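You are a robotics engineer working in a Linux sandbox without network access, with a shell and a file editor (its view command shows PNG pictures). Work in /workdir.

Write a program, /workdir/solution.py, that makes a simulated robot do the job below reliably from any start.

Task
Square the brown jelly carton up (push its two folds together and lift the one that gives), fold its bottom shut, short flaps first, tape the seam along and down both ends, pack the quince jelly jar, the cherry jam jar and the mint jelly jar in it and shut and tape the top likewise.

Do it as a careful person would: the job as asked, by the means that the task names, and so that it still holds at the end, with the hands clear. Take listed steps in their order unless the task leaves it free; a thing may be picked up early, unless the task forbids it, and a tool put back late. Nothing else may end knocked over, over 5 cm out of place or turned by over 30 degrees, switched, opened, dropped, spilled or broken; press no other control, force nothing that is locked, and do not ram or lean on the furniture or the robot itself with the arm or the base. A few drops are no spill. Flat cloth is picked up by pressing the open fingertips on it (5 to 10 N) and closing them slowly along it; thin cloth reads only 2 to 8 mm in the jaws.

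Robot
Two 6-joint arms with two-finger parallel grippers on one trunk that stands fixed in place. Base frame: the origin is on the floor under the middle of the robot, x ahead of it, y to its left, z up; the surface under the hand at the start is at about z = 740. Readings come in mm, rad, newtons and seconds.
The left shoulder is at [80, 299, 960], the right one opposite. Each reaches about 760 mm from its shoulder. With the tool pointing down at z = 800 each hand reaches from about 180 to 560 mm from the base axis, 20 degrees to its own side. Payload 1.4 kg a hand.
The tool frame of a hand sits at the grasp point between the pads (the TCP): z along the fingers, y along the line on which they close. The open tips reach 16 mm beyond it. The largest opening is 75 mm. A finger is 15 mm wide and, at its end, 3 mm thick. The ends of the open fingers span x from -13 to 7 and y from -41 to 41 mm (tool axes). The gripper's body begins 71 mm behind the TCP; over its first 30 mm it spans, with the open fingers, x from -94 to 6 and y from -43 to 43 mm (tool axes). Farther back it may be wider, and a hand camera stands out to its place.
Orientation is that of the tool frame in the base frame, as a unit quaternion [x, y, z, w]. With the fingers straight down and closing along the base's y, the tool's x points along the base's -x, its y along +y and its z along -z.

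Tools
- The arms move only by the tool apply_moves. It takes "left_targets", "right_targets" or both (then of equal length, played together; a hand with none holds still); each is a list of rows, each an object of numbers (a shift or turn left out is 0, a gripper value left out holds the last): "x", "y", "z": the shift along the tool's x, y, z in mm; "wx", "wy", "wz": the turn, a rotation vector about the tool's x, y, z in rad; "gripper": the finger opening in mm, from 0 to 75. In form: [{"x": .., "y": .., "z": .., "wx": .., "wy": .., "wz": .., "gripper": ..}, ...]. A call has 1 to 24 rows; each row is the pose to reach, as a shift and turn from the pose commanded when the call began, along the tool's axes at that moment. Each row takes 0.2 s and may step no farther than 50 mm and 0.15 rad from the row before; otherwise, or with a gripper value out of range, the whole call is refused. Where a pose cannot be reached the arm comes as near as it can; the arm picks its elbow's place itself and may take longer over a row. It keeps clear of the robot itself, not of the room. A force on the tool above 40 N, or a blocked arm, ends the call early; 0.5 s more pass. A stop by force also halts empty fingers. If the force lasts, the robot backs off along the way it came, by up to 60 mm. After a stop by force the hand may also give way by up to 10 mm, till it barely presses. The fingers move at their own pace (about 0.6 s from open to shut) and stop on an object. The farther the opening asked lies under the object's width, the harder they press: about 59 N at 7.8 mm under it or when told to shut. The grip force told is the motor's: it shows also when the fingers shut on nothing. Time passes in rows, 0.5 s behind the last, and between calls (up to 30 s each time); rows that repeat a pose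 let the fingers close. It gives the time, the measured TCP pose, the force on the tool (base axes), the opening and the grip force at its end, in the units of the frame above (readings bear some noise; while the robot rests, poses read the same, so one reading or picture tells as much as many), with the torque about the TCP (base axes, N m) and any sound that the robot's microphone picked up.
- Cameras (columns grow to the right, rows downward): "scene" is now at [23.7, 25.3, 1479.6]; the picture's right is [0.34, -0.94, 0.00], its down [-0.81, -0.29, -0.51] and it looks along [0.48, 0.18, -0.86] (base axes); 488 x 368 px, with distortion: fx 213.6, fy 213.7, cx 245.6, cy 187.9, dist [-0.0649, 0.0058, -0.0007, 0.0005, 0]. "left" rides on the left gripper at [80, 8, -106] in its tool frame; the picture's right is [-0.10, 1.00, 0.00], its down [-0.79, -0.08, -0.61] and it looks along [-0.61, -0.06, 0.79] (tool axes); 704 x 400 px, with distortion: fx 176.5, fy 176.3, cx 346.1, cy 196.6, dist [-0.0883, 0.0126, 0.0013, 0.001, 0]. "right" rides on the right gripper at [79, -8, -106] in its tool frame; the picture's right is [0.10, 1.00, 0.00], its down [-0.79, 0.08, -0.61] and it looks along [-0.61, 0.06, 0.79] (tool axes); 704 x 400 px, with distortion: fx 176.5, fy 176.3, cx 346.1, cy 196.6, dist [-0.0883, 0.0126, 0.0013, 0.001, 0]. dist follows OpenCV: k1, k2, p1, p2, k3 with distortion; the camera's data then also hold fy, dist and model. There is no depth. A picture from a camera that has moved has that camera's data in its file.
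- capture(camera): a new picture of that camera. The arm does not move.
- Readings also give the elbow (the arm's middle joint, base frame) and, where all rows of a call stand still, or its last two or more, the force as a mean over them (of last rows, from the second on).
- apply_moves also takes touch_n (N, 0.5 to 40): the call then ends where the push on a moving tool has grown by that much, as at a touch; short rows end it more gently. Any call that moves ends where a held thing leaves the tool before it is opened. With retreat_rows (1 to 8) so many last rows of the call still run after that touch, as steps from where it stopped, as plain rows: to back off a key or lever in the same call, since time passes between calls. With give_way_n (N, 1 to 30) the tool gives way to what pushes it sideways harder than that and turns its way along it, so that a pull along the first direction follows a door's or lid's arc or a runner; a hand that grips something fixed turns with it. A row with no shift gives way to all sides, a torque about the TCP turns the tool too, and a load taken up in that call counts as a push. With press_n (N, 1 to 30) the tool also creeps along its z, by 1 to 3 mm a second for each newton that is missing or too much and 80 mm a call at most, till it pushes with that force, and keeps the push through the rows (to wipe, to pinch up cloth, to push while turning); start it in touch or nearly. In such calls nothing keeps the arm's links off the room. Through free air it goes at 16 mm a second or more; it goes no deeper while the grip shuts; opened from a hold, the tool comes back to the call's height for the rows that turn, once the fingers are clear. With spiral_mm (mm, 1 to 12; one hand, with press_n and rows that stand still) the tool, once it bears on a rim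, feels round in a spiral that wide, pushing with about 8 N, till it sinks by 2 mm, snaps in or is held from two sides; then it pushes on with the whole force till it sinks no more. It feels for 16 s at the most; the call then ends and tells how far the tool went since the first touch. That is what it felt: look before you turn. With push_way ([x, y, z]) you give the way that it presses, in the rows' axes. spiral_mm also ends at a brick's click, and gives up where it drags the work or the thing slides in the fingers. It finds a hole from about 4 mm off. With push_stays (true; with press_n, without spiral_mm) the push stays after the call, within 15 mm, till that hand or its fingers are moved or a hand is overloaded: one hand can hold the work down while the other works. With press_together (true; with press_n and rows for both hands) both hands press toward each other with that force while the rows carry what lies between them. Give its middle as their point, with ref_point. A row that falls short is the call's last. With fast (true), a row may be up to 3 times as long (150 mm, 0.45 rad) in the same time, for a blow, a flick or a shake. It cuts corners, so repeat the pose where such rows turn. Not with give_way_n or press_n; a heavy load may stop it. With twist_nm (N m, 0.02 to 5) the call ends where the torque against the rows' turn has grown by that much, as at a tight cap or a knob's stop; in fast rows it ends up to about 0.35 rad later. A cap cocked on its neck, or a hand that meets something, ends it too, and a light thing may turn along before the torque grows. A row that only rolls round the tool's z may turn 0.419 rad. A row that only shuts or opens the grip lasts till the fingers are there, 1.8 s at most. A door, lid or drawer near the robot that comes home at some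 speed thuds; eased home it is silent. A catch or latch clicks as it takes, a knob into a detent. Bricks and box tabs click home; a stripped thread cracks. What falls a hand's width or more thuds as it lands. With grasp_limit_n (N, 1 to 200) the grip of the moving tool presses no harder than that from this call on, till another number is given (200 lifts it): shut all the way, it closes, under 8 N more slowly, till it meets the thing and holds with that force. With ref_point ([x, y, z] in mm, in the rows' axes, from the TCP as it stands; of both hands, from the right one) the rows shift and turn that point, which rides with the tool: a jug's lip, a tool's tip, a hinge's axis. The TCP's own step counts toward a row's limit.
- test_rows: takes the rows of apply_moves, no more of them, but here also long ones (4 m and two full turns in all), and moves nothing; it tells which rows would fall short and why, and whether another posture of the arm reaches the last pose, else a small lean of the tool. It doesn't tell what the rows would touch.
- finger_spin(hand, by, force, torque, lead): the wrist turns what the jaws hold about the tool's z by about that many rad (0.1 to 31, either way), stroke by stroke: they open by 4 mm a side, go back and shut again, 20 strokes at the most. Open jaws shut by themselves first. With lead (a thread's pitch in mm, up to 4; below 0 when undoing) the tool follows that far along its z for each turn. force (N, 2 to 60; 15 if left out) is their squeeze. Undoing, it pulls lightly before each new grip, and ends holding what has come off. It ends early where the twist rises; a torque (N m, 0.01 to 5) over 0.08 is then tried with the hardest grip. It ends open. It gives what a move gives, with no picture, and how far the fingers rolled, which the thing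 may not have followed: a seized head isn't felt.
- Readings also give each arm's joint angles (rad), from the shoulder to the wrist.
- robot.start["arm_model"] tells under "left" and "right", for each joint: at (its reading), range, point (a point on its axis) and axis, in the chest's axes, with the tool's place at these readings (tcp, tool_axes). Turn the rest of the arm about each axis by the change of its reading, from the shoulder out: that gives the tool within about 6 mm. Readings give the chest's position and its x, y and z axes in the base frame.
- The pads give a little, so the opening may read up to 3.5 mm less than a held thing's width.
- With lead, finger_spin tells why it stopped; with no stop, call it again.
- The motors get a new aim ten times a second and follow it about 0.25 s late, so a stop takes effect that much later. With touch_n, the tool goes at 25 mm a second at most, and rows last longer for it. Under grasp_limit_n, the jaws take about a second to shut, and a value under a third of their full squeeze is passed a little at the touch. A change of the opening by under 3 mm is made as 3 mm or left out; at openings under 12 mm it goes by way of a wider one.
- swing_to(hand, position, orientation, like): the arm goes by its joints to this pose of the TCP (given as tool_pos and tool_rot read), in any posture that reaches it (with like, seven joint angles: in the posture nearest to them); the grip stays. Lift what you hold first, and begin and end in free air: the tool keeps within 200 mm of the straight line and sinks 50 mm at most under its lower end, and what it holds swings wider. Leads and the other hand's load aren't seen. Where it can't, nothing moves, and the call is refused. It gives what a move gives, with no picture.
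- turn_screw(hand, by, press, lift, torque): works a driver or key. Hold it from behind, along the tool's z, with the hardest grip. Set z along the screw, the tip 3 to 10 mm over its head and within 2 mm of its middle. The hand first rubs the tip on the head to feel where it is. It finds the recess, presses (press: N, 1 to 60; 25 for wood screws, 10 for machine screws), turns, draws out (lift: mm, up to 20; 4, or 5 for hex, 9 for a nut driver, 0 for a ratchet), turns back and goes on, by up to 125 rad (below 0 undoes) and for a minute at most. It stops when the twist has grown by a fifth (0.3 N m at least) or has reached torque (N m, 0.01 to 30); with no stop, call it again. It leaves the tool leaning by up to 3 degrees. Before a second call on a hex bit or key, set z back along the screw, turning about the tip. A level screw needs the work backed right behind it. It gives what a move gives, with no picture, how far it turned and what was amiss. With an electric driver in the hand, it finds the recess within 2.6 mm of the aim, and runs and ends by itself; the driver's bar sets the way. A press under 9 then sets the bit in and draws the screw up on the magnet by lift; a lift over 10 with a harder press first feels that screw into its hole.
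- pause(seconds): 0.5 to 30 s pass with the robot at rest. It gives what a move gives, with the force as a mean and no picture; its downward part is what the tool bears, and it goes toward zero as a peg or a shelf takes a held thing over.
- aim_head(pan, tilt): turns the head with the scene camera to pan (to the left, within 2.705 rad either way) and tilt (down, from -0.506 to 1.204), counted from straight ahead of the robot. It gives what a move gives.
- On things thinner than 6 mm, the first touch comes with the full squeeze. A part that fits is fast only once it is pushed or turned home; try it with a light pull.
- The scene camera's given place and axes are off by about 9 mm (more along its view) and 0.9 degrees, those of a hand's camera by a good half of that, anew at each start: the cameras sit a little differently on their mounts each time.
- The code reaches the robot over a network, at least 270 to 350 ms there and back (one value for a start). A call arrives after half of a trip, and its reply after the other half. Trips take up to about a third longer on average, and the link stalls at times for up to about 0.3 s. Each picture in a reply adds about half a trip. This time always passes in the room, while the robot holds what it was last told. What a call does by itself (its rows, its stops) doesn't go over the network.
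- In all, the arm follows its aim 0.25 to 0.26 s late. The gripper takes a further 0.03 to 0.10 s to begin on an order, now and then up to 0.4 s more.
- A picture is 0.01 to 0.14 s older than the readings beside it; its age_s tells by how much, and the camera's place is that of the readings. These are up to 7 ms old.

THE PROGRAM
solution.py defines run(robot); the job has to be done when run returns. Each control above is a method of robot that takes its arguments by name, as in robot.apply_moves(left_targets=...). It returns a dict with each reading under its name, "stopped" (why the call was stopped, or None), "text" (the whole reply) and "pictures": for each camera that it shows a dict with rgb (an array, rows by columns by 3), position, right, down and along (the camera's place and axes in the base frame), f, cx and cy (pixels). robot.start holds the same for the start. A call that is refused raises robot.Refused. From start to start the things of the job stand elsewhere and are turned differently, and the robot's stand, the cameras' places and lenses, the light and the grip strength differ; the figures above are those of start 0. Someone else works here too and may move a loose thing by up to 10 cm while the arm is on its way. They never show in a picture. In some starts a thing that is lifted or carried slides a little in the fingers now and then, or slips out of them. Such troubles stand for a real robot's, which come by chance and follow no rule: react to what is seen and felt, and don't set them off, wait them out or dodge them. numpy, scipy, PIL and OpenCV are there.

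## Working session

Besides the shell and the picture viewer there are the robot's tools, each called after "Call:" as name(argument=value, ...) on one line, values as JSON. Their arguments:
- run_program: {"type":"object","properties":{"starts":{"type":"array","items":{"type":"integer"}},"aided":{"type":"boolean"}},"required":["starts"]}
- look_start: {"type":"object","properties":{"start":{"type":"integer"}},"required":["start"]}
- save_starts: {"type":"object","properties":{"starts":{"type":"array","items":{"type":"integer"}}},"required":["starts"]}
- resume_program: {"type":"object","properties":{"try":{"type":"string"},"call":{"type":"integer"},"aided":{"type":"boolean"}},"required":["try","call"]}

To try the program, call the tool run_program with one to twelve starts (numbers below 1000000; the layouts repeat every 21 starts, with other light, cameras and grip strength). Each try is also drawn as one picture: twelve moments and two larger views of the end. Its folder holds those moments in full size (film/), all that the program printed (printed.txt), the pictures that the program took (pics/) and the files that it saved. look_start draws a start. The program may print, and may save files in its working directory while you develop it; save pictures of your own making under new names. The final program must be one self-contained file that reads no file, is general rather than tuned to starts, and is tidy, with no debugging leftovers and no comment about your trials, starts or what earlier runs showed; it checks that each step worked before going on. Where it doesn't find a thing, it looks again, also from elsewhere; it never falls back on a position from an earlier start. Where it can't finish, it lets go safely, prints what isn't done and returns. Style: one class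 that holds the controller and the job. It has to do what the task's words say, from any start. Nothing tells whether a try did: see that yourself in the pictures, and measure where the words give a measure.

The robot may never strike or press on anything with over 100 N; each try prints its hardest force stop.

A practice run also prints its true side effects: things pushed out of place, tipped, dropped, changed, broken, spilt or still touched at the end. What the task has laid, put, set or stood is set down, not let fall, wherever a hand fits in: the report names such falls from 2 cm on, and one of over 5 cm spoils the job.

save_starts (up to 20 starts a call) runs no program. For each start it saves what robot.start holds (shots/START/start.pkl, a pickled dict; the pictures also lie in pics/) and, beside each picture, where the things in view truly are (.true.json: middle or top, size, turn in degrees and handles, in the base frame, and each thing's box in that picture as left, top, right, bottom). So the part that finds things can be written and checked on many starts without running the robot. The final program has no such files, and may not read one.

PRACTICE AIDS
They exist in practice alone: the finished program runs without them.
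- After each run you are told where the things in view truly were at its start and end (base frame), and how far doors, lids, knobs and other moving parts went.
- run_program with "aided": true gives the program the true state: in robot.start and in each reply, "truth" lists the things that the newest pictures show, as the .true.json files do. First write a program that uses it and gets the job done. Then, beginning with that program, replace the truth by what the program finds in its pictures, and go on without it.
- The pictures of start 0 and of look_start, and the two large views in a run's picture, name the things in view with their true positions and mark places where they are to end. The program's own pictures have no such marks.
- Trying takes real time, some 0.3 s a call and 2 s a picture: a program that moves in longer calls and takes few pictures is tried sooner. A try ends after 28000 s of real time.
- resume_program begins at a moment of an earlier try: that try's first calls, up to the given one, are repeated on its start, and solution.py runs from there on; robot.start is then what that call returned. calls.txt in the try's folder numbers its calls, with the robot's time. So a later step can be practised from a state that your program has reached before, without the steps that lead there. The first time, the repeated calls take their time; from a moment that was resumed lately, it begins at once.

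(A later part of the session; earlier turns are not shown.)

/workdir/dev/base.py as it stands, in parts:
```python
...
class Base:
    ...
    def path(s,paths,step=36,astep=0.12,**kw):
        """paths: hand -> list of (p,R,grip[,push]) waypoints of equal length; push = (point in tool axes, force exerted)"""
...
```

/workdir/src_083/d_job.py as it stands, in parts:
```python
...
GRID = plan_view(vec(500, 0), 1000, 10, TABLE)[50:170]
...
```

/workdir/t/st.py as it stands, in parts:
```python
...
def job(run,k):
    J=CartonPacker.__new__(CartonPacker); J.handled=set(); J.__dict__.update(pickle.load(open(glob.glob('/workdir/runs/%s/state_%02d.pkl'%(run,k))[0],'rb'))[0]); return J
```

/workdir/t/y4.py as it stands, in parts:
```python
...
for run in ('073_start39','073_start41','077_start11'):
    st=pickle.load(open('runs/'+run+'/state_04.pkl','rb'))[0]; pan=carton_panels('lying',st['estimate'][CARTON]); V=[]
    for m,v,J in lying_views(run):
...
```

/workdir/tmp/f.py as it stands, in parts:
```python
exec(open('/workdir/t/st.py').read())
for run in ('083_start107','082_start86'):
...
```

```bash
cd /workdir; cat src/d_job.py | sed -n 330,545p
```

```text
        rays = unit(target - eye)
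        good = (dot(rays, R[..., 2]) > cos(22 if direction is None else 40)) & (eye[:, 2] > 920) & (norm(target - eye) < 480)
        if direction is not None:
            good &= (np.abs(dot(rays, R[..., 0]) + 0.12) < 0.15) & (rays @ direction > cos(within))
        good &= (p[:, 2] > 880) & (SIDE[hand] * p[:, 1] > -120) & (norm(p[:, :2]) < 640)
        good[good] = self.clearance(hand, q[good], 75) > 25
        q, p, R, chosen, last = q[good], p[good], R[good], [0] if good.any() else [], self.joints(hand)
        while 0 < len(chosen) < count:
            chosen.append(norm(q[:, None] - q[chosen]).min(1).argmax())
        while chosen:
            k = chosen.pop(norm((q[chosen] - last) * LEVERS).argmin())
            last = q[k]
            yield Way(p[k], R[k], 75)

    def views(self, targets=()):
        """Views from the parked robot, and after them, for as long as more are asked for, from above the targets."""
        self.park()
        for name in ('scene', *HANDS):
            yield self.look(name)
        for target in targets:
            hand = 'left' if target[1] > 0 else 'right'
            self.park(OTHER[hand])
            for way in self.viewpoints(hand, level(target, TABLE), 2, -UP):
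                self.travel(hand, way)
                yield self.look(hand)
                yield self.look('scene')

    @property
    def carton(self):
        return self.estimate[CARTON]

    def panels(self):
        return carton_panels(self.stance, self.carton)

    def carton_frame(self):
        """The carton's middle, and the level directions along and across it."""
        return carton_middle(self.stance, self.carton), heading(self.carton[2]), heading(self.carton[2] + 90)

    def expect(self, stance, state):
        """Believes the carton to be in a new state. The old one stays a guess until it has been seen."""
        self.guesses.append((self.stance, self.carton))
        self.stance, self.estimate[CARTON] = stance, state

    def fit(self, view, stance, state):
        estimate, spread = self.estimate.copy(), np.zeros(len(SPREAD))
        estimate[CARTON], spread[CARTON] = state, np.r_[15, 15, 5, 5, np.full(8, 3)]
        if stance == 'lying' and state[WALL_ANGLE] < 5:
            estimate[CARTON[WALL_ANGLE]], spread[CARTON[WALL_ANGLE:]] = FLAT, 0
        estimate, _, share = refine(self.placed(view), stance, estimate, np.diag(spread ** 2))
        return share, stance, estimate[CARTON]

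    def measure(self, view):
        """The best fit of the carton to a view, looked for farther off if it isn't where it is thought to be."""
        fits = [self.fit(view, self.stance, self.carton)]
        if fits[0][0] < 0.75:
            blob, turns = carton_blob(self.placed(view)), np.arange(-90, 90, 10)[:, None] * (np.arange(12) == 2)
            for stance, state in [(self.stance, self.carton), *self.guesses]:
                laid = max((overlay(view, blob, stance, state + by) for by in turns), key=lambda found: found[0])[1]
                fits += [self.fit(view, stance, guess) for guess in (state, laid)]
        return max(fits, key=lambda fit: fit[0])

    def locate(self):
        """Measures the carton with the scene camera; failing that, with the hands parked and from elsewhere."""
        share, stance, state = self.measure(self.look('scene'))
        views = self.views([self.carton, *SEARCH])
        while share < 0.6:
            view = next(views, None)
            if view is None:
                raise RuntimeError('the carton is not to be seen')
            share, stance, state = self.measure(view)
        self.stance, self.estimate[CARTON], self.guesses = stance, state, []

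    def confirm(self):
        """Makes sure that the carton has stayed put while the hands came."""
        share, _, state = self.measure(self.look('scene'))
        if share > 0.65 and (norm(state[:2] - self.carton[:2]) > 8 or abs(state[2] - self.carton[2]) > 4):
            self.estimate[CARTON] = state
            raise RuntimeError('the carton has moved')

    def find_flat_carton(self):
        self.park()
        self.reading, self.pictures = self.robot.aim_head(pan=0, tilt=1.0), {}
        self.estimate[CARTON] = np.r_[450, 0, -90, FLAT, np.zeros(8)]
        self.locate()

    def orient(self):
        """Tells by its slots which way round the flat carton lies."""
        self.locate()
        view, turned = self.look('scene'), self.carton + 180 * (np.arange(12) == 2)
        if slot_depth(view, turned) > slot_depth(view, self.carton):
            self.estimate[CARTON] = turned
            self.locate()

    def calibrate(self):
        """Finds the errors of arms and cameras from many views of the flat carton."""
        for hand in HANDS:
            self.orient()
            views = [self.look('scene')]
            for way in self.viewpoints(hand, carton_middle('lying', self.carton), 7):
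                self.travel(hand, way)
                views.append(self.look(hand))
            self.park(hand)
            self.confirm()
            self.mounts[hand] = camera_mount(views[1:])
            before, covariance, fitting = self.estimate, self.covariance.copy(), 0
            covariance[CARTON] = covariance[:, CARTON] = 0
            covariance[CARTON[:3], CARTON[:3]] = vec(20, 20, 6) ** 2
            for view in views:
                *update, share = refine(self.placed(view), 'lying', self.estimate, covariance)
                if share > 0.55:
                    (self.estimate, covariance), fitting = update, fitting + 1
            if fitting < 6:
                self.estimate = before
                raise RuntimeError('the views of the carton disagree')
            self.covariance = covariance
            self.follow(hand, PARK[hand])

    def on_map(self, image, points):
        cells = np.clip(np.round((points - GRID[0, 0])[..., :2] / 10).astype(int), 0, np.array(GRID.shape[:2]) - 1)
        return image[cells[..., 0], cells[..., 1]]

    def survey(self):
        """Maps the table, finds the things on it, and chooses the place for the work."""
        self.find_gun()
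        scene, *others = self.views()
        self.hidden = ~in_sight(scene, GRID + 72 * UP)
        bare = np.any([bare_table(view, GRID) for view in (scene, *others)], 0)
        surely = np.where(in_sight(scene, GRID), bare_table(scene, GRID), bare).astype(np.uint8)
        covered = (panel_distance(self.panels(), GRID) < 30) | (ball_distance(self.things(), GRID + 25 * UP) < 40)
        labels = cv2.connectedComponents(cv2.morphologyEx(surely, cv2.MORPH_OPEN, np.ones((5, 5), np.uint8)) | covered)[1]
        cells = np.argwhere(surely & (labels == self.on_map(labels, level(self.carton, TABLE))))
        if len(cells) < 1000:
            raise RuntimeError('the table is not to be seen')
        hull = cv2.fillConvexPoly(np.zeros_like(surely), cv2.convexHull(cells[:, ::-1]), 1)
        self.table = 10 * cv2.distanceTransform(hull, cv2.DIST_L2, 5)
        self.find_jars()
        covered |= ball_distance(self.things(), GRID + 25 * UP) < 60
        self.free = 10 * cv2.distanceTransform(hull & (bare | covered), cv2.DIST_L2, 5)
        shifts = plan_view(NONE, 20, 10, 0).reshape(-1, 3)
        overhang = np.maximum(30 - self.on_map(self.table, shifts[:, None] + FOOTPRINT), 0).sum(1)
        self.site = shifts[np.argmin(3 * overhang + norm(shifts))]
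        self.floor, self.gun_home = TABLE, self.gun

    def find_jars(self):
        """Finds the jars that aren't packed; tells them apart at first by colour, later by where they last were."""
        names, views, finds, groups = [name for name in SLOTS if name not in self.packed], [], [], []
        fallen = None

        def known(group):
            return any(norm(group[0].at - at) < 25 for name, at in self.jars.items() if name not in self.handled)

        def sure(group):
            return known(group) or len(views) >= 3 and lid_rise(group) > -20

        def missing():
            return [name for name, at in self.jars.items() if all(norm(place - at) > 25 for place in places)]

        def targets():
            for spot in [self.jars[name] for name in missing()] + SEARCH:
                yield from [fallen.at] if fallen else [group[0].at for group in groups if not sure(group)][:1]
                yield spot

        if not names:
            return
        for view in self.views(targets()):
            views.append(view)
            finds += [jar for jar in find_jars(view, vec(480, 0), 700) if jar.slant < 2.3
                      and max(self.on_map(self.table, jar.at + vec([0], [35]) * EX)) > 15
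                      and panel_distance(self.panels(), jar.at - 30 * UP) > 24 and self.place_in_carton(jar.at) is None]
            groups, left = [], sorted(finds, key=lambda jar: jar.slant)
            while left:
                groups.append([jar for jar in left if norm(jar.at - left[0].at) < 35])
                left = [jar for jar in left if norm(jar.at - left[0].at) >= 35]
            groups.sort(key=lambda group: (known(group), sure(group), max(jar.score for jar in group)), reverse=True)
            places = [group[0].at for group in groups[:len(names)] if sure(group)]
            if len(places) == len(names):
                break
            fallen = self.jars and len(views) >= 3 and self.find_fallen_jar(views, places)
            if fallen and fallen.sure and len(views) >= 6:
                self.right_jar(min(missing(), key=lambda name: norm(self.jars[name] - fallen.at)), fallen)
                return self.find_jars()
        else:
            raise RuntimeError('a jar is not to be seen')
        groups, places = groups[:len(names)], np.array(places)
        if self.jars:
            costs = norm(np.array([self.jars[name] for name in names])[:, None] - places)
        else:
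            green, orange = np.array([np.median([(jar.green, jar.orange) for jar in group], 0) for group in groups]).T
            costs = np.array([-orange, 0 * orange, -1e4 * green])
        self.jars, self.handled = dict(zip(names, places[linear_sum_assignment(costs)[1]])), set()
        self.park()

    def find_fallen_jar(self, views, standing):
        places = GRID[(self.table > 0) & (REACH < 720)] + 27 * UP
        places[:, 2] += 9 * (panel_distance(self.panels(), places) < 26) * (self.carton[WALL_ANGLE] < 5)
        others = np.concatenate([self.things(*SLOTS), *[jar_balls(at, 44) for at in standing]])
        return find_lying_jar(views, self.panels(), places[ball_distance(others, places) > 10])

    def find_gun(self):
        for view in self.views([self.gun[0], *SEARCH] if self.gun else SEARCH):
            gun = find_gun(view, vec(550, -250), 600)
            if gun and in_sight(view, gun_balls(*gun)[:, :3]).mean() > 0.8:
                self.gun = gun
                return self.park()
        raise RuntimeError('the tape gun is not to be seen')

    def take_stock(self):
        """Finds everything again, and clears away jars that stand in the way."""
        self.park()
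        self.locate()
        self.find_jars()
        self.find_gun()
        self.clear_jars()
```

```bash
cd /workdir; cat runs/083_start116/log.txt | cut -c1-220 | tail -70; ls runs/083_start116 | head -40
```

```text
    #327 r [ 281. -621.  813.] lag [ 0. -0.  1.] true [453.7 -19.4 866.3] 152.7 open 87 tilt 0 fb=90 bb=90 lb=93
    #328 r [ 294. -608.  764.] lag [-1. -1.  1.] true [453.7 -19.4 866.3] 152.7 open 87 tilt 0 fb=90 bb=90 lb=93
    #329 r [ 294. -608.  764.] lag [-1. -2.  0.] true [453.7 -19.4 866.3] 152.7 open 87 tilt 0 fb=90 bb=90 lb=93
    #330 r [ 294. -608.  799.] lag [ 0.  0. -4.] true [453.7 -19.4 866.3] 152.7 open 87 tilt 0 fb=90 bb=90 lb=93
    width 21.8
    #332 r [ 643. -110. 1064.] lag [-1.  2.  6.] true [453.7 -19.4 866.3] 152.7 open 87 tilt 0 fb=90 bb=90 lb=93
  hub_shift [ 3.  -0.3 -1.8]
    #335 r [ 638. -109. 1058.] lag [-1.  2.  4.] true [454.  -19.5 866.3] 152.7 open 87 tilt 0 fb=90 rb=92 bb=90 lb=93
    #336 r [ 637. -108. 1056.] lag [-0.  1.  7.] true [454.  -19.5 866.3] 152.7 open 87 tilt 0 fb=90 rb=92 bb=90 lb=93
    #337 r [ 626. -104. 1053.] lag [ 2. -1.  1.] true [454.  -19.5 866.3] 152.7 open 87 tilt 0 fb=90 rb=92 bb=90 lb=93
    #338 r [ 618. -100. 1054.] lag [ 1.  0. -1.] true [454.  -19.5 866.3] 152.7 open 87 tilt 0 fb=90 rb=92 bb=90 lb=93
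    #340 r [ 610.  -95. 1124.] lag [-2. -0.  6.] true [454.  -19.1 866.3] 152.8 open 87 tilt 0 fb=90 rb=92 bb=90 lb=93
    #342 r [ 506.  -41. 1125.] lag [ 5. -3.  1.] true [454.  -19.  866.3] 152.9 open 87 tilt 0 fb=90 rb=92 bb=90 lb=93
    #344 l [458.  51. 932.] lag [-2. -1.  2.] true [454.  -19.2 866.3] 152.8 open 87 tilt 0 fb=90 rb=92 bb=90 lb=93
    #348 r [ 231.  100. 1074.] lag [ 1. -1.  5.] true [454.  -19.  866.3] 152.9 open 87 tilt 0 fb=90 rb=92 bb=90 lb=93
    #349 r [ 209.  108. 1072.] lag [ 0. -1.  5.] true [454.  -19.  866.3] 152.9 open 87 tilt 0 fb=90 rb=92 bb=90 lb=93
    #350 r [ 210.  108. 1041.] lag [ 0. -0.  7.] true [454.  -19.  866.3] 152.9 open 87 tilt 0 fb=90 rb=92 bb=90 lb=93
    #351 r [ 217.  103. 1039.] lag [-3.  4.  4.] true [454.  -19.  866.3] 152.9 open 87 tilt 0 fb=90 rb=92 bb=90 lb=93
    #352 l [458.  51. 932.] lag [-3.  0.  1.] true [454.  -19.  866.3] 152.9 open 87 tilt 0 fb=90 rb=92 bb=90 lb=93
   !! #353 apply_moves None ['heard: rip, rip, snap']
    #353 r [ 250.   84. 1036.] lag [-3.  4.  5.] true [454.  -19.  866.3] 152.9 open 88 tilt 0 fb=90 rb=92 bb=90 lb=93
    #354 r [ 266.   76. 1045.] lag [-3.  5.  6.] true [454.  -19.  866.3] 152.9 open 88 tilt 0 fb=90 rb=92 bb=90 bt=1 lb=93
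    #355 r [ 237.   91. 1062.] lag [0. 1. 3.] true [454.  -19.  866.3] 152.9 open 88 tilt 0 fb=90 rb=92 bb=90 bt=1 lb=93
    #356 l [458.  51. 977.] lag [-0.  0.  3.] true [454.  -19.1 866.3] 152.8 open 88 tilt 0 fb=90 rb=92 bb=90 lb=93
    #357 l [ 280.  430. 1000.] lag [-2. -2. -1.] true [454.  -19.1 866.3] 152.8 open 88 tilt 0 fb=90 rb=92 bb=90 lb=93
    #359 r [ 297. -608.  799.] lag [ 0. -3.  3.] true [453.6 -19.2 866.2] 152.7 open 88 tilt 0 lb=93
  #359 release right [ 297.  -607.7  764. ] width 21.8
    #360 r [ 297. -608.  778.] lag [ 1. -1.  5.] true [453.6 -19.2 866.2] 152.7 open 88 tilt 0 lb=93
    #361 r [ 297. -608.  764.] lag [-2. -2.  1.] true [453.6 -19.2 866.2] 152.7 open 88 tilt 0 lb=93
    #362 r [ 297. -608.  764.] lag [-2. -2.  1.] true [453.6 -19.2 866.2] 152.7 open 88 tilt 0 lb=93
    #363 r [ 281. -623.  860.] lag [ 1.  1. -4.] true [453.6 -19.2 866.2] 152.7 open 88 tilt 0 lb=93
    #364 r [ 280. -430. 1000.] lag [ 4. -0. -1.] true [453.5 -19.9 866.3] 152.6 open 88 tilt 0 fb=90 lb=93
  taped 1.0
    #366 l [ 284.    1. 1005.] lag [-1.  1. -2.] true [454.  -19.1 866.3] 152.8 open 88 tilt 0 fb=90 rb=92 bb=90 lb=93
  taped 1.0
    #369 l [ 280.  430. 1000.] lag [-2. -1.  1.] true [453.5 -19.9 866.3] 152.6 open 88 tilt 0 fb=90 lb=93
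    #370 r [ 610. -162. 1044.] lag [-2. -0.  2.] true [453.9 -19.3 866.2] 152.8 open 88 tilt 0 fb=90 rb=92 bb=90 lb=93
  taped 1.0
    #373 r [ 280. -430. 1000.] lag [ 3.  1. -1.] true [453.6 -20.7 866.5] 152.2 open 88 tilt 0 fb=90 lb=93
== 11 turn the carton upright call 373 t=769 cpu=34
  #388 measure scene 0.95 stilted [447.5 -13.6 180.1  92.7] | true [454.2 -20.5 866.3] 178.9 open 88 tilt 0 fb=90 bb=90 lb=93
  LIMIT -0.03 right 3 [ 446.8 -122.5  931.4]
  #397 measure scene 0.85 on end [442.4 -26.6 -91.3  90.7] | true [447.6 -27.2 853.7] -92.0 open 88 tilt 3 fb=90 rt=1 bb=90 lb=91
  #408 measure scene 0.94 upright [363.8 -21.  178.3  87.3] | true [372.7 -26.2 792.3] 177.4 open 88 tilt 0 rt=1
== 12 pack the quince jar call 408 t=841 cpu=36
  #408 jars quin[626.5 316.4] cher[ 508.1 -584.4] mint[ 240.8 -363.6] | quin[646 309 776] cher[ 511 -608  776] mint[ 241 -367  776] blue[ 315 -567  769]y44
  #411 pick left [635.2 320.2 789. ] z [0.34, 0.01, -0.94] | quin[646 309 776] cher[ 511 -608  776] mint[ 241 -367  776] blue[ 315 -567  769]y44
   !! #414 apply_moves stopped in row 5 (left hand): the force on the tool passed its limit at 40 N (the readings are from after the stop); the commanded pose is now the measured one ['stopped in row 5 (left hand): the f
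TROUBLE #414 stopped in row 5 (left hand): the force on the tool passed its limit at 40 N (the readings are from after the stop); the commanded pose is now the measured one ['pack:1487', 'shift_jar:1423', 'take_jar:1397'
  packed False {} quin[646 309 776] cher[ 511 -608  776] mint[ 241 -367  776] blue[ 315 -567  769]y44
  #426 fallen 3 2 [632.6 325.6 767. ] 18 False | quin[646 309 776] cher[ 511 -608  776] mint[ 241 -367  776] blue[ 315 -567  769]y44
  #431 jars quin[623.6 319.9] cher[ 508.2 -574. ] mint[ 239.4 -364.6] | quin[646 309 776] cher[ 511 -608  776] mint[ 241 -367  776] blue[ 315 -567  769]y44
  #434 pick left [632.  320.2 789. ] z [0.34, 0.01, -0.94] | quin[646 309 776] cher[ 511 -608  776] mint[ 241 -367  776] blue[ 315 -567  769]y44
   !! #439 apply_moves stopped in row 3 (left hand): the force on the tool passed its limit at 40 N (the readings are from after the stop); the commanded pose is now the measured one ['stopped in row 3 (left hand): the f
TROUBLE #439 stopped in row 3 (left hand): the force on the tool passed its limit at 40 N (the readings are from after the stop); the commanded pose is now the measured one ['pack:1487', 'shift_jar:1423', 'take_jar:1397'
   !! #445 apply_moves stopped in row 1 (left hand): the force on the tool passed its limit at 40 N (the readings are from after the stop); the commanded pose is now the measured one ['stopped in row 1 (left hand): the f
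WITHDRAW FAILED stopped in row 1 (left hand): the force on the tool passed its limit at 40 N (the readings are from after the stop); the commanded pose is now the measured one
   !! #450 apply_moves stopped in row 9 (left hand): the force on the tool passed its limit at 40 N (the readings are from after the stop); the commanded pose is now the measured one ['stopped in row 9 (left hand): the f
WITHDRAW FAILED stopped in row 9 (left hand): the force on the tool passed its limit at 40 N (the readings are from after the stop); the commanded pose is now the measured one
   !! #456 apply_moves stopped in row 5 (left hand): the force on the tool passed its limit at 40 N (the readings are from after the stop); the commanded pose is now the measured one ['stopped in row 5 (left hand): the f
WITHDRAW FAILED stopped in row 5 (left hand): the force on the tool passed its limit at 40 N (the readings are from after the stop); the commanded pose is now the measured one
   !! #461 apply_moves stopped in row 5 (left hand): the force on the tool passed its limit at 40 N (the readings are from after the stop); the commanded pose is now the measured one ['stopped in row 5 (left hand): the f
WITHDRAW FAILED stopped in row 5 (left hand): the force on the tool passed its limit at 40 N (the readings are from after the stop); the commanded pose is now the measured one
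   !! #467 apply_moves stopped in row 3 (left hand): the force on the tool passed its limit at 40 N (the readings are from after the stop); the commanded pose is now the measured one ['stopped in row 3 (left hand): the f
WITHDRAW FAILED stopped in row 3 (left hand): the force on the tool passed its limit at 40 N (the readings are from after the stop); the commanded pose is now the measured one
   !! #473 apply_moves stopped in row 4 (left hand): the force on the tool passed its limit at 40 N (the readings are from after the stop); the commanded pose is now the measured one ['stopped in row 4 (left hand): the f
WITHDRAW FAILED stopped in row 4 (left hand): the force on the tool passed its limit at 40 N (the readings are from after the stop); the commanded pose is now the measured one
   !! #478 apply_moves stopped in row 7 (left hand): the force on the tool passed its limit at 40 N (the readings are from after the stop); the commanded pose is now the measured one ['stopped in row 7 (left hand): the f
WITHDRAW FAILED stopped in row 7 (left hand): the force on the tool passed its limit at 40 N (the readings are from after the stop); the commanded pose is now the measured one
== END call 478 t=949
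calls.pkl
calls.txt
film
film.png
log.txt
map.png
pics
printed.txt
solution.py
state_00.pkl
state_01.pkl
state_02.pkl
state_03.pkl
state_04.pkl
state_05.pkl
state_06.pkl
state_07.pkl
state_08.pkl
state_09.pkl
state_10.pkl
state_11.pkl
state_12.pkl
state_13.pkl
```

```bash
cd /workdir; grep -v '^    #' runs/083_start116/log.txt | cut -c1-250 | head -90; cat t/p1.py; ls runs/083_start116/pics | tail -40
```

```text
== 0 find the carton call 0 t=0 cpu=1
  #6 measure scene 0.89 lying [ 512.9 -256.1 -151.3    2. ] | true [ 502.6 -254.   757.6] -152.2 open 2 tilt 7 
== 1 calibrate call 6 t=6 cpu=1
  #32 measure scene 0.96 lying [ 497.6 -243.8 -150.8    2. ] | true [ 503.1 -254.1  751. ] -152.4 open 2 tilt 2 
== 2 find the jars and the tape gun call 57 t=111 cpu=5
  #58 gun [ 312. -521.  769.] -33 1 | blue[ 306 -527  769]y-35
  #66 jars quin[505.5   5.2] cher[679.5  -6.9] mint[396.8 -87. ] | quin[514  -2 776] cher[689 -18 776] mint[401 -95 776] blue[ 306 -527  769]y-35
  site [ 20. -20.   0.]
== 3 find a place for the tape gun call 66 t=127 cpu=6
== 4 make room call 67 t=127 cpu=6
  #71 pick right [392.1 -88.5 785. ] z [0.0, 0.0, -1.0] | quin[514  -2 776] cher[689 -18 776] mint[401 -95 776]
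    width 53.4
  #77 release right [ 240. -360.  785.] width 53.4
  #85 pick left [506.6   6.9 792. ] z [0.48, -0.32, -0.82] | quin[514  -2 776] cher[689 -18 776] mint[ 241 -367  776] blue[ 306 -527  769]y-35
    width 52.8
  #91 release left [640. 320. 792.] width 52.8
  #98 pick right [679.5  -6.9 796.6] z [0.77, 0.36, -0.53] | quin[646 309 776] cher[689 -18 776] mint[ 241 -367  776]
    width 49.6
  #104 release right [ 520.  -600.   796.6] width 49.6
  #117 measure scene 0.98 lying [ 443.2  -45.7 -150.9    2. ] | 
  #150 jars quin[628.2 319.6] cher[ 512.6 -593.2] mint[ 238.  -364.2] | quin[646 309 776] cher[ 511 -608  776] mint[ 241 -367  776] blue[ 306 -527  769]y-35
  #161 measure scene 0.98 lying [429.5 -32.5 -90.1   2. ] | true [437.7 -38.8 748.2] -91.4 open 2 tilt 0 
  #161 jars quin[628.9 316.8] cher[ 511.4 -593.1] mint[ 241.1 -363.2] | quin[646 309 776] cher[ 511 -608  776] mint[ 241 -367  776] blue[ 306 -527  769]y-35
== 5 lay the tape gun ready call 161 t=321 cpu=22
  #165 pick right [ 240.3 -494.1  764. ] z [-0.12, 0.08, -0.99] | quin[646 309 776] cher[ 511 -608  776] mint[ 241 -367  776] blue[ 306 -527  769]y-35
    width 21.8
  #171 release right [ 279.3 -625.4  764. ] width 21.8
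  #177 gun [ 317. -561.  769.] 47 1 | blue[ 313 -568  769]y43
== 6 calibrate there call 177 t=346 cpu=23
== 7 square the carton up call 228 t=447 cpu=26
  #246 jars quin[626.4 316.4] cher[ 516.8 -594.6] mint[ 239.6 -364.1] | quin[646 309 776] cher[ 511 -608  776] mint[ 241 -367  776] blue[ 313 -568  769]y43
  fit 0.98 [428.4 -32.3 -90.    2. ]
  fit 0.81 [430.1  53.8 -90.2  88.9]
  #275 measure scene 0.89 lying [429.9   9.3 -90.1  88.5] | true [438.9   1.6 818.9] -91.0 open 90 tilt 0 
== 8 turn it bottom up call 275 t=523 cpu=29
  #275 jars quin[626.4 316.4] cher[ 506.6 -586.5] mint[ 240.8 -363.6] | quin[646 309 776] cher[ 511 -608  776] mint[ 241 -367  776] blue[ 313 -568  769]y43
  LIMIT -0.00 right 3 [ 415.7 -156.3  911. ]
  #286 measure scene 0.94 stilted [408.4 -21.9  90.   90.8] | true [417.5 -26.6 866.3] 89.0 open 90 tilt 0 
== 9 fold the bottom's short flaps call 286 t=556 cpu=30
  flaps [94. 94.] true [416.9 -28.5 866.2] 89.1 open 90 tilt 0 rb=92 lb=93
== 10 shut and tape the bottom call 295 t=584 cpu=30
  #295 jars quin[626.5 316.5] cher[ 510.8 -590.8] mint[ 240.8 -363.6] | quin[646 309 776] cher[ 511 -608  776] mint[ 241 -367  776] blue[ 313 -568  769]y43
  #303 measure scene 0.91 stilted [449.8 -14.4 152.4  91.8] | true [456.  -20.4 866.3] 151.6 open 87 tilt 0 fb=1 lb=93
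  flaps [86. 98.] true [453.7 -19.4 866.3] 152.7 open 87 tilt 0 fb=90 bb=90 lb=93
  #325 pick right [ 293.5 -607.9  764. ] z [0.24, 0.24, -0.94] | quin[646 309 776] cher[ 511 -608  776] mint[ 241 -367  776] blue[ 313 -568  769]y43
    width 21.8
  hub_shift [ 3.  -0.3 -1.8]
   !! #353 apply_moves None ['heard: rip, rip, snap']
  #359 release right [ 297.  -607.7  764. ] width 21.8
  taped 1.0
  taped 1.0
  taped 1.0
== 11 turn the carton upright call 373 t=769 cpu=34
  #388 measure scene 0.95 stilted [447.5 -13.6 180.1  92.7] | true [454.2 -20.5 866.3] 178.9 open 88 tilt 0 fb=90 bb=90 lb=93
  LIMIT -0.03 right 3 [ 446.8 -122.5  931.4]
  #397 measure scene 0.85 on end [442.4 -26.6 -91.3  90.7] | true [447.6 -27.2 853.7] -92.0 open 88 tilt 3 fb=90 rt=1 bb=90 lb=91
  #408 measure scene 0.94 upright [363.8 -21.  178.3  87.3] | true [372.7 -26.2 792.3] 177.4 open 88 tilt 0 rt=1
== 12 pack the quince jar call 408 t=841 cpu=36
  #408 jars quin[626.5 316.4] cher[ 508.1 -584.4] mint[ 240.8 -363.6] | quin[646 309 776] cher[ 511 -608  776] mint[ 241 -367  776] blue[ 315 -567  769]y44
  #411 pick left [635.2 320.2 789. ] z [0.34, 0.01, -0.94] | quin[646 309 776] cher[ 511 -608  776] mint[ 241 -367  776] blue[ 315 -567  769]y44
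   !! #414 apply_moves stopped in row 5 (left hand): the force on the tool passed its limit at 40 N (the readings are from after the stop); the commanded pose is now the measured one ['stopped in row 5 (left hand): the force on the tool passed its li
TROUBLE #414 stopped in row 5 (left hand): the force on the tool passed its limit at 40 N (the readings are from after the stop); the commanded pose is now the measured one ['pack:1487', 'shift_jar:1423', 'take_jar:1397', 'pick:2177', 'pick:1082', 'c
  packed False {} quin[646 309 776] cher[ 511 -608  776] mint[ 241 -367  776] blue[ 315 -567  769]y44
  #426 fallen 3 2 [632.6 325.6 767. ] 18 False | quin[646 309 776] cher[ 511 -608  776] mint[ 241 -367  776] blue[ 315 -567  769]y44
  #431 jars quin[623.6 319.9] cher[ 508.2 -574. ] mint[ 239.4 -364.6] | quin[646 309 776] cher[ 511 -608  776] mint[ 241 -367  776] blue[ 315 -567  769]y44
  #434 pick left [632.  320.2 789. ] z [0.34, 0.01, -0.94] | quin[646 309 776] cher[ 511 -608  776] mint[ 241 -367  776] blue[ 315 -567  769]y44
   !! #439 apply_moves stopped in row 3 (left hand): the force on the tool passed its limit at 40 N (the readings are from after the stop); the commanded pose is now the measured one ['stopped in row 3 (left hand): the force on the tool passed its li
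TROUBLE #439 stopped in row 3 (left hand): the force on the tool passed its limit at 40 N (the readings are from after the stop); the commanded pose is now the measured one ['pack:1487', 'shift_jar:1423', 'take_jar:1397', 'pick:2177', 'pick:1087', 'f
   !! #445 apply_moves stopped in row 1 (left hand): the force on the tool passed its limit at 40 N (the readings are from after the stop); the commanded pose is now the measured one ['stopped in row 1 (left hand): the force on the tool passed its li
WITHDRAW FAILED stopped in row 1 (left hand): the force on the tool passed its limit at 40 N (the readings are from after the stop); the commanded pose is now the measured one
   !! #450 apply_moves stopped in row 9 (left hand): the force on the tool passed its limit at 40 N (the readings are from after the stop); the commanded pose is now the measured one ['stopped in row 9 (left hand): the force on the tool passed its li
WITHDRAW FAILED stopped in row 9 (left hand): the force on the tool passed its limit at 40 N (the readings are from after the stop); the commanded pose is now the measured one
   !! #456 apply_moves stopped in row 5 (left hand): the force on the tool passed its limit at 40 N (the readings are from after the stop); the commanded pose is now the measured one ['stopped in row 5 (left hand): the force on the tool passed its li
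WITHDRAW FAILED stopped in row 5 (left hand): the force on the tool passed its limit at 40 N (the readings are from after the stop); the commanded pose is now the measured one
   !! #461 apply_moves stopped in row 5 (left hand): the force on the tool passed its limit at 40 N (the readings are from after the stop); the commanded pose is now the measured one ['stopped in row 5 (left hand): the force on the tool passed its li
WITHDRAW FAILED stopped in row 5 (left hand): the force on the tool passed its limit at 40 N (the readings are from after the stop); the commanded pose is now the measured one
   !! #467 apply_moves stopped in row 3 (left hand): the force on the tool passed its limit at 40 N (the readings are from after the stop); the commanded pose is now the measured one ['stopped in row 3 (left hand): the force on the tool passed its li
WITHDRAW FAILED stopped in row 3 (left hand): the force on the tool passed its limit at 40 N (the readings are from after the stop); the commanded pose is now the measured one
   !! #473 apply_moves stopped in row 4 (left hand): the force on the tool passed its limit at 40 N (the readings are from after the stop); the commanded pose is now the measured one ['stopped in row 4 (left hand): the force on the tool passed its li
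WITHDRAW FAILED stopped in row 4 (left hand): the force on the tool passed its limit at 40 N (the readings are from after the stop); the commanded pose is now the measured one
   !! #478 apply_moves stopped in row 7 (left hand): the force on the tool passed its limit at 40 N (the readings are from after the stop); the commanded pose is now the measured one ['stopped in row 7 (left hand): the force on the tool passed its li
WITHDRAW FAILED stopped in row 7 (left hand): the force on the tool passed its limit at 40 N (the readings are from after the stop); the commanded pose is now the measured one
== END call 478 t=949
# p1.py RUN call... : recorded pictures
exec(open('/workdir/t/lib.py').read())
ims=[]
for a in sys.argv[1:]:
    if '_start' in a: D=load(a); continue
    m=int(a)
    while D[m][0]!='capture': m+=1
    c=D[m][1]['camera']; im=D[m][2]['pictures'][c]['rgb'][...,::-1].copy()
    if c=='scene': im=cv2.resize(im[30:300,10:485],(704,400),interpolation=cv2.INTER_CUBIC)
    cv2.putText(im,'%d %s'%(m,c),(5,15),0,.5,(0,0,255),1); ims.append(im)
sheet(ims,2)
403_left.json
403_left.png
407_right.json
407_right.png
409_scene.json
409_scene.png
411_left.json
411_left.png
413_right.json
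413_right.png
416_right.json
416_right.png
418_scene.json
418_scene.png
421_scene.json
421_scene.png
423_scene.json
423_scene.png
426_scene.json
426_scene.png
432_scene.json
432_scene.png
435_scene.json
435_scene.png
443_scene.json
443_scene.png
446_left.json
446_left.png
457_scene.json
457_scene.png
459_left.json
459_left.png
461_right.json
461_right.png
464_left.json
464_left.png
465_scene.json
465_scene.png
469_left.json
469_left.png
```

View /workdir/runs/083_start116/film.png

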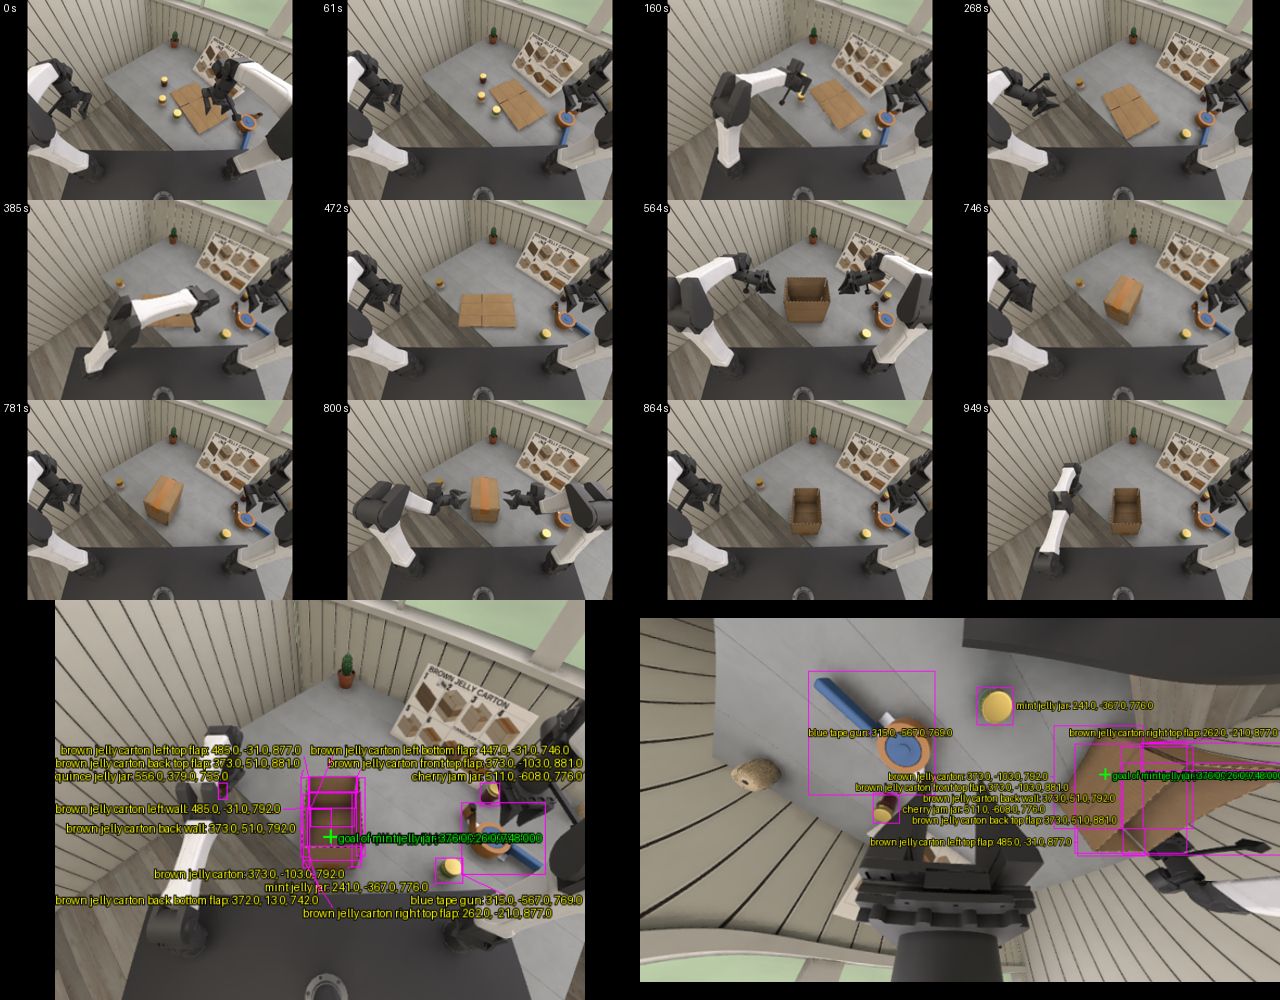

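```bash
cd /workdir; python3 t/p1.py 083_start116 409 415 432 ; sed -n '/== 12/,$p' runs/083_start116/log.txt | grep '^    #' | cut -c1-100 | head -40; cat t/st.py; cat t/lib.py | head -60
```

```text
import sys,types,pickle,glob
exec(''.join(open('/workdir/src/%s.py'%f).read() for f in 'a_geometry b_vision c_ways d_job e_steps'.split()))
sys.modules['waymod']=types.ModuleType('waymod'); sys.modules['waymod'].Way=Way
np.set_printoptions(precision=1,suppress=True,linewidth=190)
def job(run,k):
    J=CartonPacker.__new__(CartonPacker); J.handled=set(); J.__dict__.update(pickle.load(open(glob.glob('/workdir/runs/%s/state_%02d.pkl'%(run,k))[0],'rb'))[0]); return J
import pickle,glob,sys,time
exec(open('/workdir/src/a_geometry.py').read()); exec(open('/workdir/src/b_vision.py').read())
np.set_printoptions(precision=1,suppress=True,linewidth=190)
def load(n):
    d=sorted(glob.glob('/workdir/runs/%s'%n) or glob.glob('/workdir/runs/%s*'%n))[-1]
    out=[]; f=open(d+'/calls.pkl','rb')
    while True:
        try: out.append(pickle.load(f))
        except EOFError: return out
def reading(r,h): return np.array(r[h+'_tool_pos']),Rotation.from_quat(r[h+'_tool_rot']).as_matrix()
def mounts(start):
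    M={'scene':(NONE,np.eye(3)),'cast':{n:colour_cast(make_view(p)) for n,p in start['pictures'].items()}}
    for h in HANDS:
        v=make_view(start['pictures'][h]); p,R=reading(start,h); M[h]=(R.T@(v.eye-p),R.T@v.axes)
    return M
def view_of(pic,name,last,M,est):
    v=make_view(pic,M['cast'][name]); v.name=name; v.mount=M[name]; v.told=(v.eye,v.axes); v.loads=[]; v.rgb=pic['rgb']
    if name!='scene':
        R=v.axes@M[name][1].T; v.q=solve(name,v.eye-R@M[name][0],R)[0]
    place_camera(v,est); C=[];Rr=[]
    for h in HANDS:
        c,r=arm_balls(true_chain(h,est[PARTS[h]],solve(h,*reading(last,h))[0]),last[h+'_grip_width'])
        if h==name: c,r=c[:8],r[:8]
        C.append(c);Rr.append(r)
    v.balls=(np.concatenate(C),np.concatenate(Rr)); return v
def truth_flat(r):
    for t in r.get('truth',[]):
        if t['name']=='brown jelly carton inside':
            return np.r_[(np.array(t['top'])+turn(UP,t['yaw'])@[75,44,0])[:2],t['yaw']]
def draw(v,panels,im=None,sc=2):
    im=cv2.resize(v.rgb[...,::-1].copy(),None,fx=sc,fy=sc,interpolation=cv2.INTER_CUBIC)
    rim,lift,pts,across,off=match_outline(v,panels,3)
    for p,o in zip(project(v,pts),off): cv2.circle(im,tuple(np.round((p+.5)*sc-.5).astype(int)),1,(0,255,0) if abs(o)<1.2 else (0,0,255),-1)
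    return im
def sheet(ims,cols,name='/workdir/tmp/m.png'):
    h=max(i.shape[0] for i in ims); w=max(i.shape[1] for i in ims); M=np.zeros(((len(ims)+cols-1)//cols*h,cols*w,3),np.uint8)
    for k,i in enumerate(ims): M[k//cols*h:k//cols*h+i.shape[0],k%cols*w:k%cols*w+i.shape[1]]=i
    cv2.imwrite(name,M)
def truth_state(r,psi_hint=None):
    """stance, state from the truth; unknown flaps nan"""
    T={t['name'].replace('brown jelly carton ',''):t for t in r.get('truth',[])}
    a=[T[k]['now'] if k!='back wall' else 180-T[k]['now'] for k in('left wall','right wall','back wall') if k in T]
    deg=a[0] if a else 90; e=vec(cos(deg),0,sin(deg)); mid={'front':-75*e,'right':110*EX,'back':75*e,'left':-110*EX}; A=[];B=[];fl=[]
    for k,m in mid.items():
        h=50.5 if k in('front','back') else 46.75
        if k+' wall' in T: A.append(m*1.015); B.append(T[k+' wall']['centre'])
        for e2,sg in(('bottom',-1),('top',1)):
            n='%s %s flap'%(k,e2)
            if n in T: A.append(m+sg*h*EY); B.append(T[n]['pivot']); fl.append((np.array(T[n]['pivot']),T[n]['now']))
    if 'brown jelly carton' in T: A.append(mid['front']); B.append(T['brown jelly carton']['centre'])
    if len(A)<3: return None,None
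    A=np.array(A);B=np.array(B,float); R=Rotation.align_vectors(B-B.mean(0),A-A.mean(0))[0].as_matrix(); o=B.mean(0)-R@A.mean(0)
    if R[2,2]>.99: stance='lying'; psi=bearing(R[:,0])
    elif abs(R[2,1])>.99:
        stance='stilted' if o[2]>830 else 'upright'; psi=bearing(R[:,0])
        if psi_hint is not None: psi=psi_hint+wrap(psi-psi_hint,180)
        else: psi=psi%180 if psi%180>45 else psi%180+180
        if R[2,1]<0: deg=180-deg
    elif abs(R[2,0])>.99: stance='on end'; psi=bearing(R[:,1])-90
    else: return 'tilted',np.r_[o,deg]
```

View /workdir/runs/083_start116/map.png

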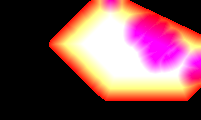

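View /workdir/tmp/m.png

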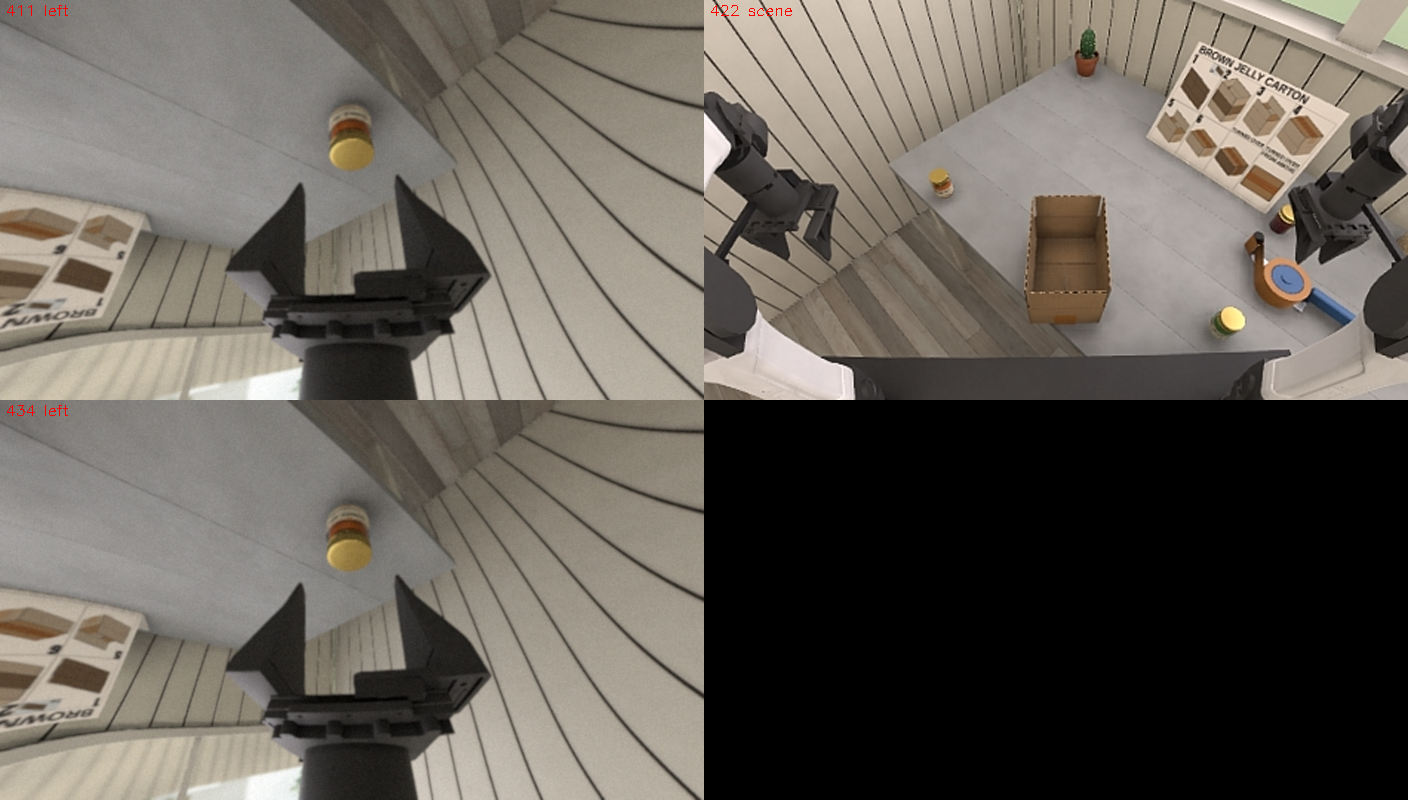

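```bash
cd /workdir; cat > tmp/w.py <<'E'
exec(open('/workdir/t/st.py').read())
import re,os
best={}
for d in sorted(glob.glob('/workdir/runs/0[78]*_start*')):
    s=int(d.split('start')[1])
    if os.path.exists(d+'/state_04.pkl'): best[s%21]=os.path.basename(d)
ims=[]
for L in sorted(best):
    J=job(best[L],4); T=J.table
    im=np.dstack([np.clip(T,0,120)*2,(J.free>0)*120,(T>0)*100]).astype(np.uint8)
    x,y=GRID[...,0],GRID[...,1]
    near=np.minimum(560-np.abs(y),0.7*(960-x-np.abs(y)))
    im[(np.abs(near)<5)]=(0,0,255)
    im=cv2.resize(im,None,fx=1.5,fy=1.5,interpolation=cv2.INTER_NEAREST); cv2.putText(im,'%d %s'%(L,best[L]),(3,170),0,.4,(255,255,255),1); ims.append(im)
h,w=ims[0].shape[:2]; M=np.zeros((h*((len(ims)+3)//4),w*4,3),np.uint8)
for k,i in enumerate(ims): M[k//4*h:k//4*h+h,k%4*w:k%4*w+w]=i
cv2.imwrite('/workdir/tmp/m.png',M); print(best)
E
python3 tmp/w.py
```

```text
{1: '082_start85', 3: '082_start87', 4: '082_start88', 5: '082_start89', 9: '082_start93', 12: '082_start96', 13: '083_start97', 16: '083_start100', 0: '083_start105', 6: '082_start90', 7: '082_start91', 8: '082_start92', 14: '083_start98', 15: '083_start99', 17: '083_start101', 18: '083_start102', 19: '083_start103', 20: '083_start104', 11: '083_start116', 2: '083_start107', 10: '083_start115'}
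```

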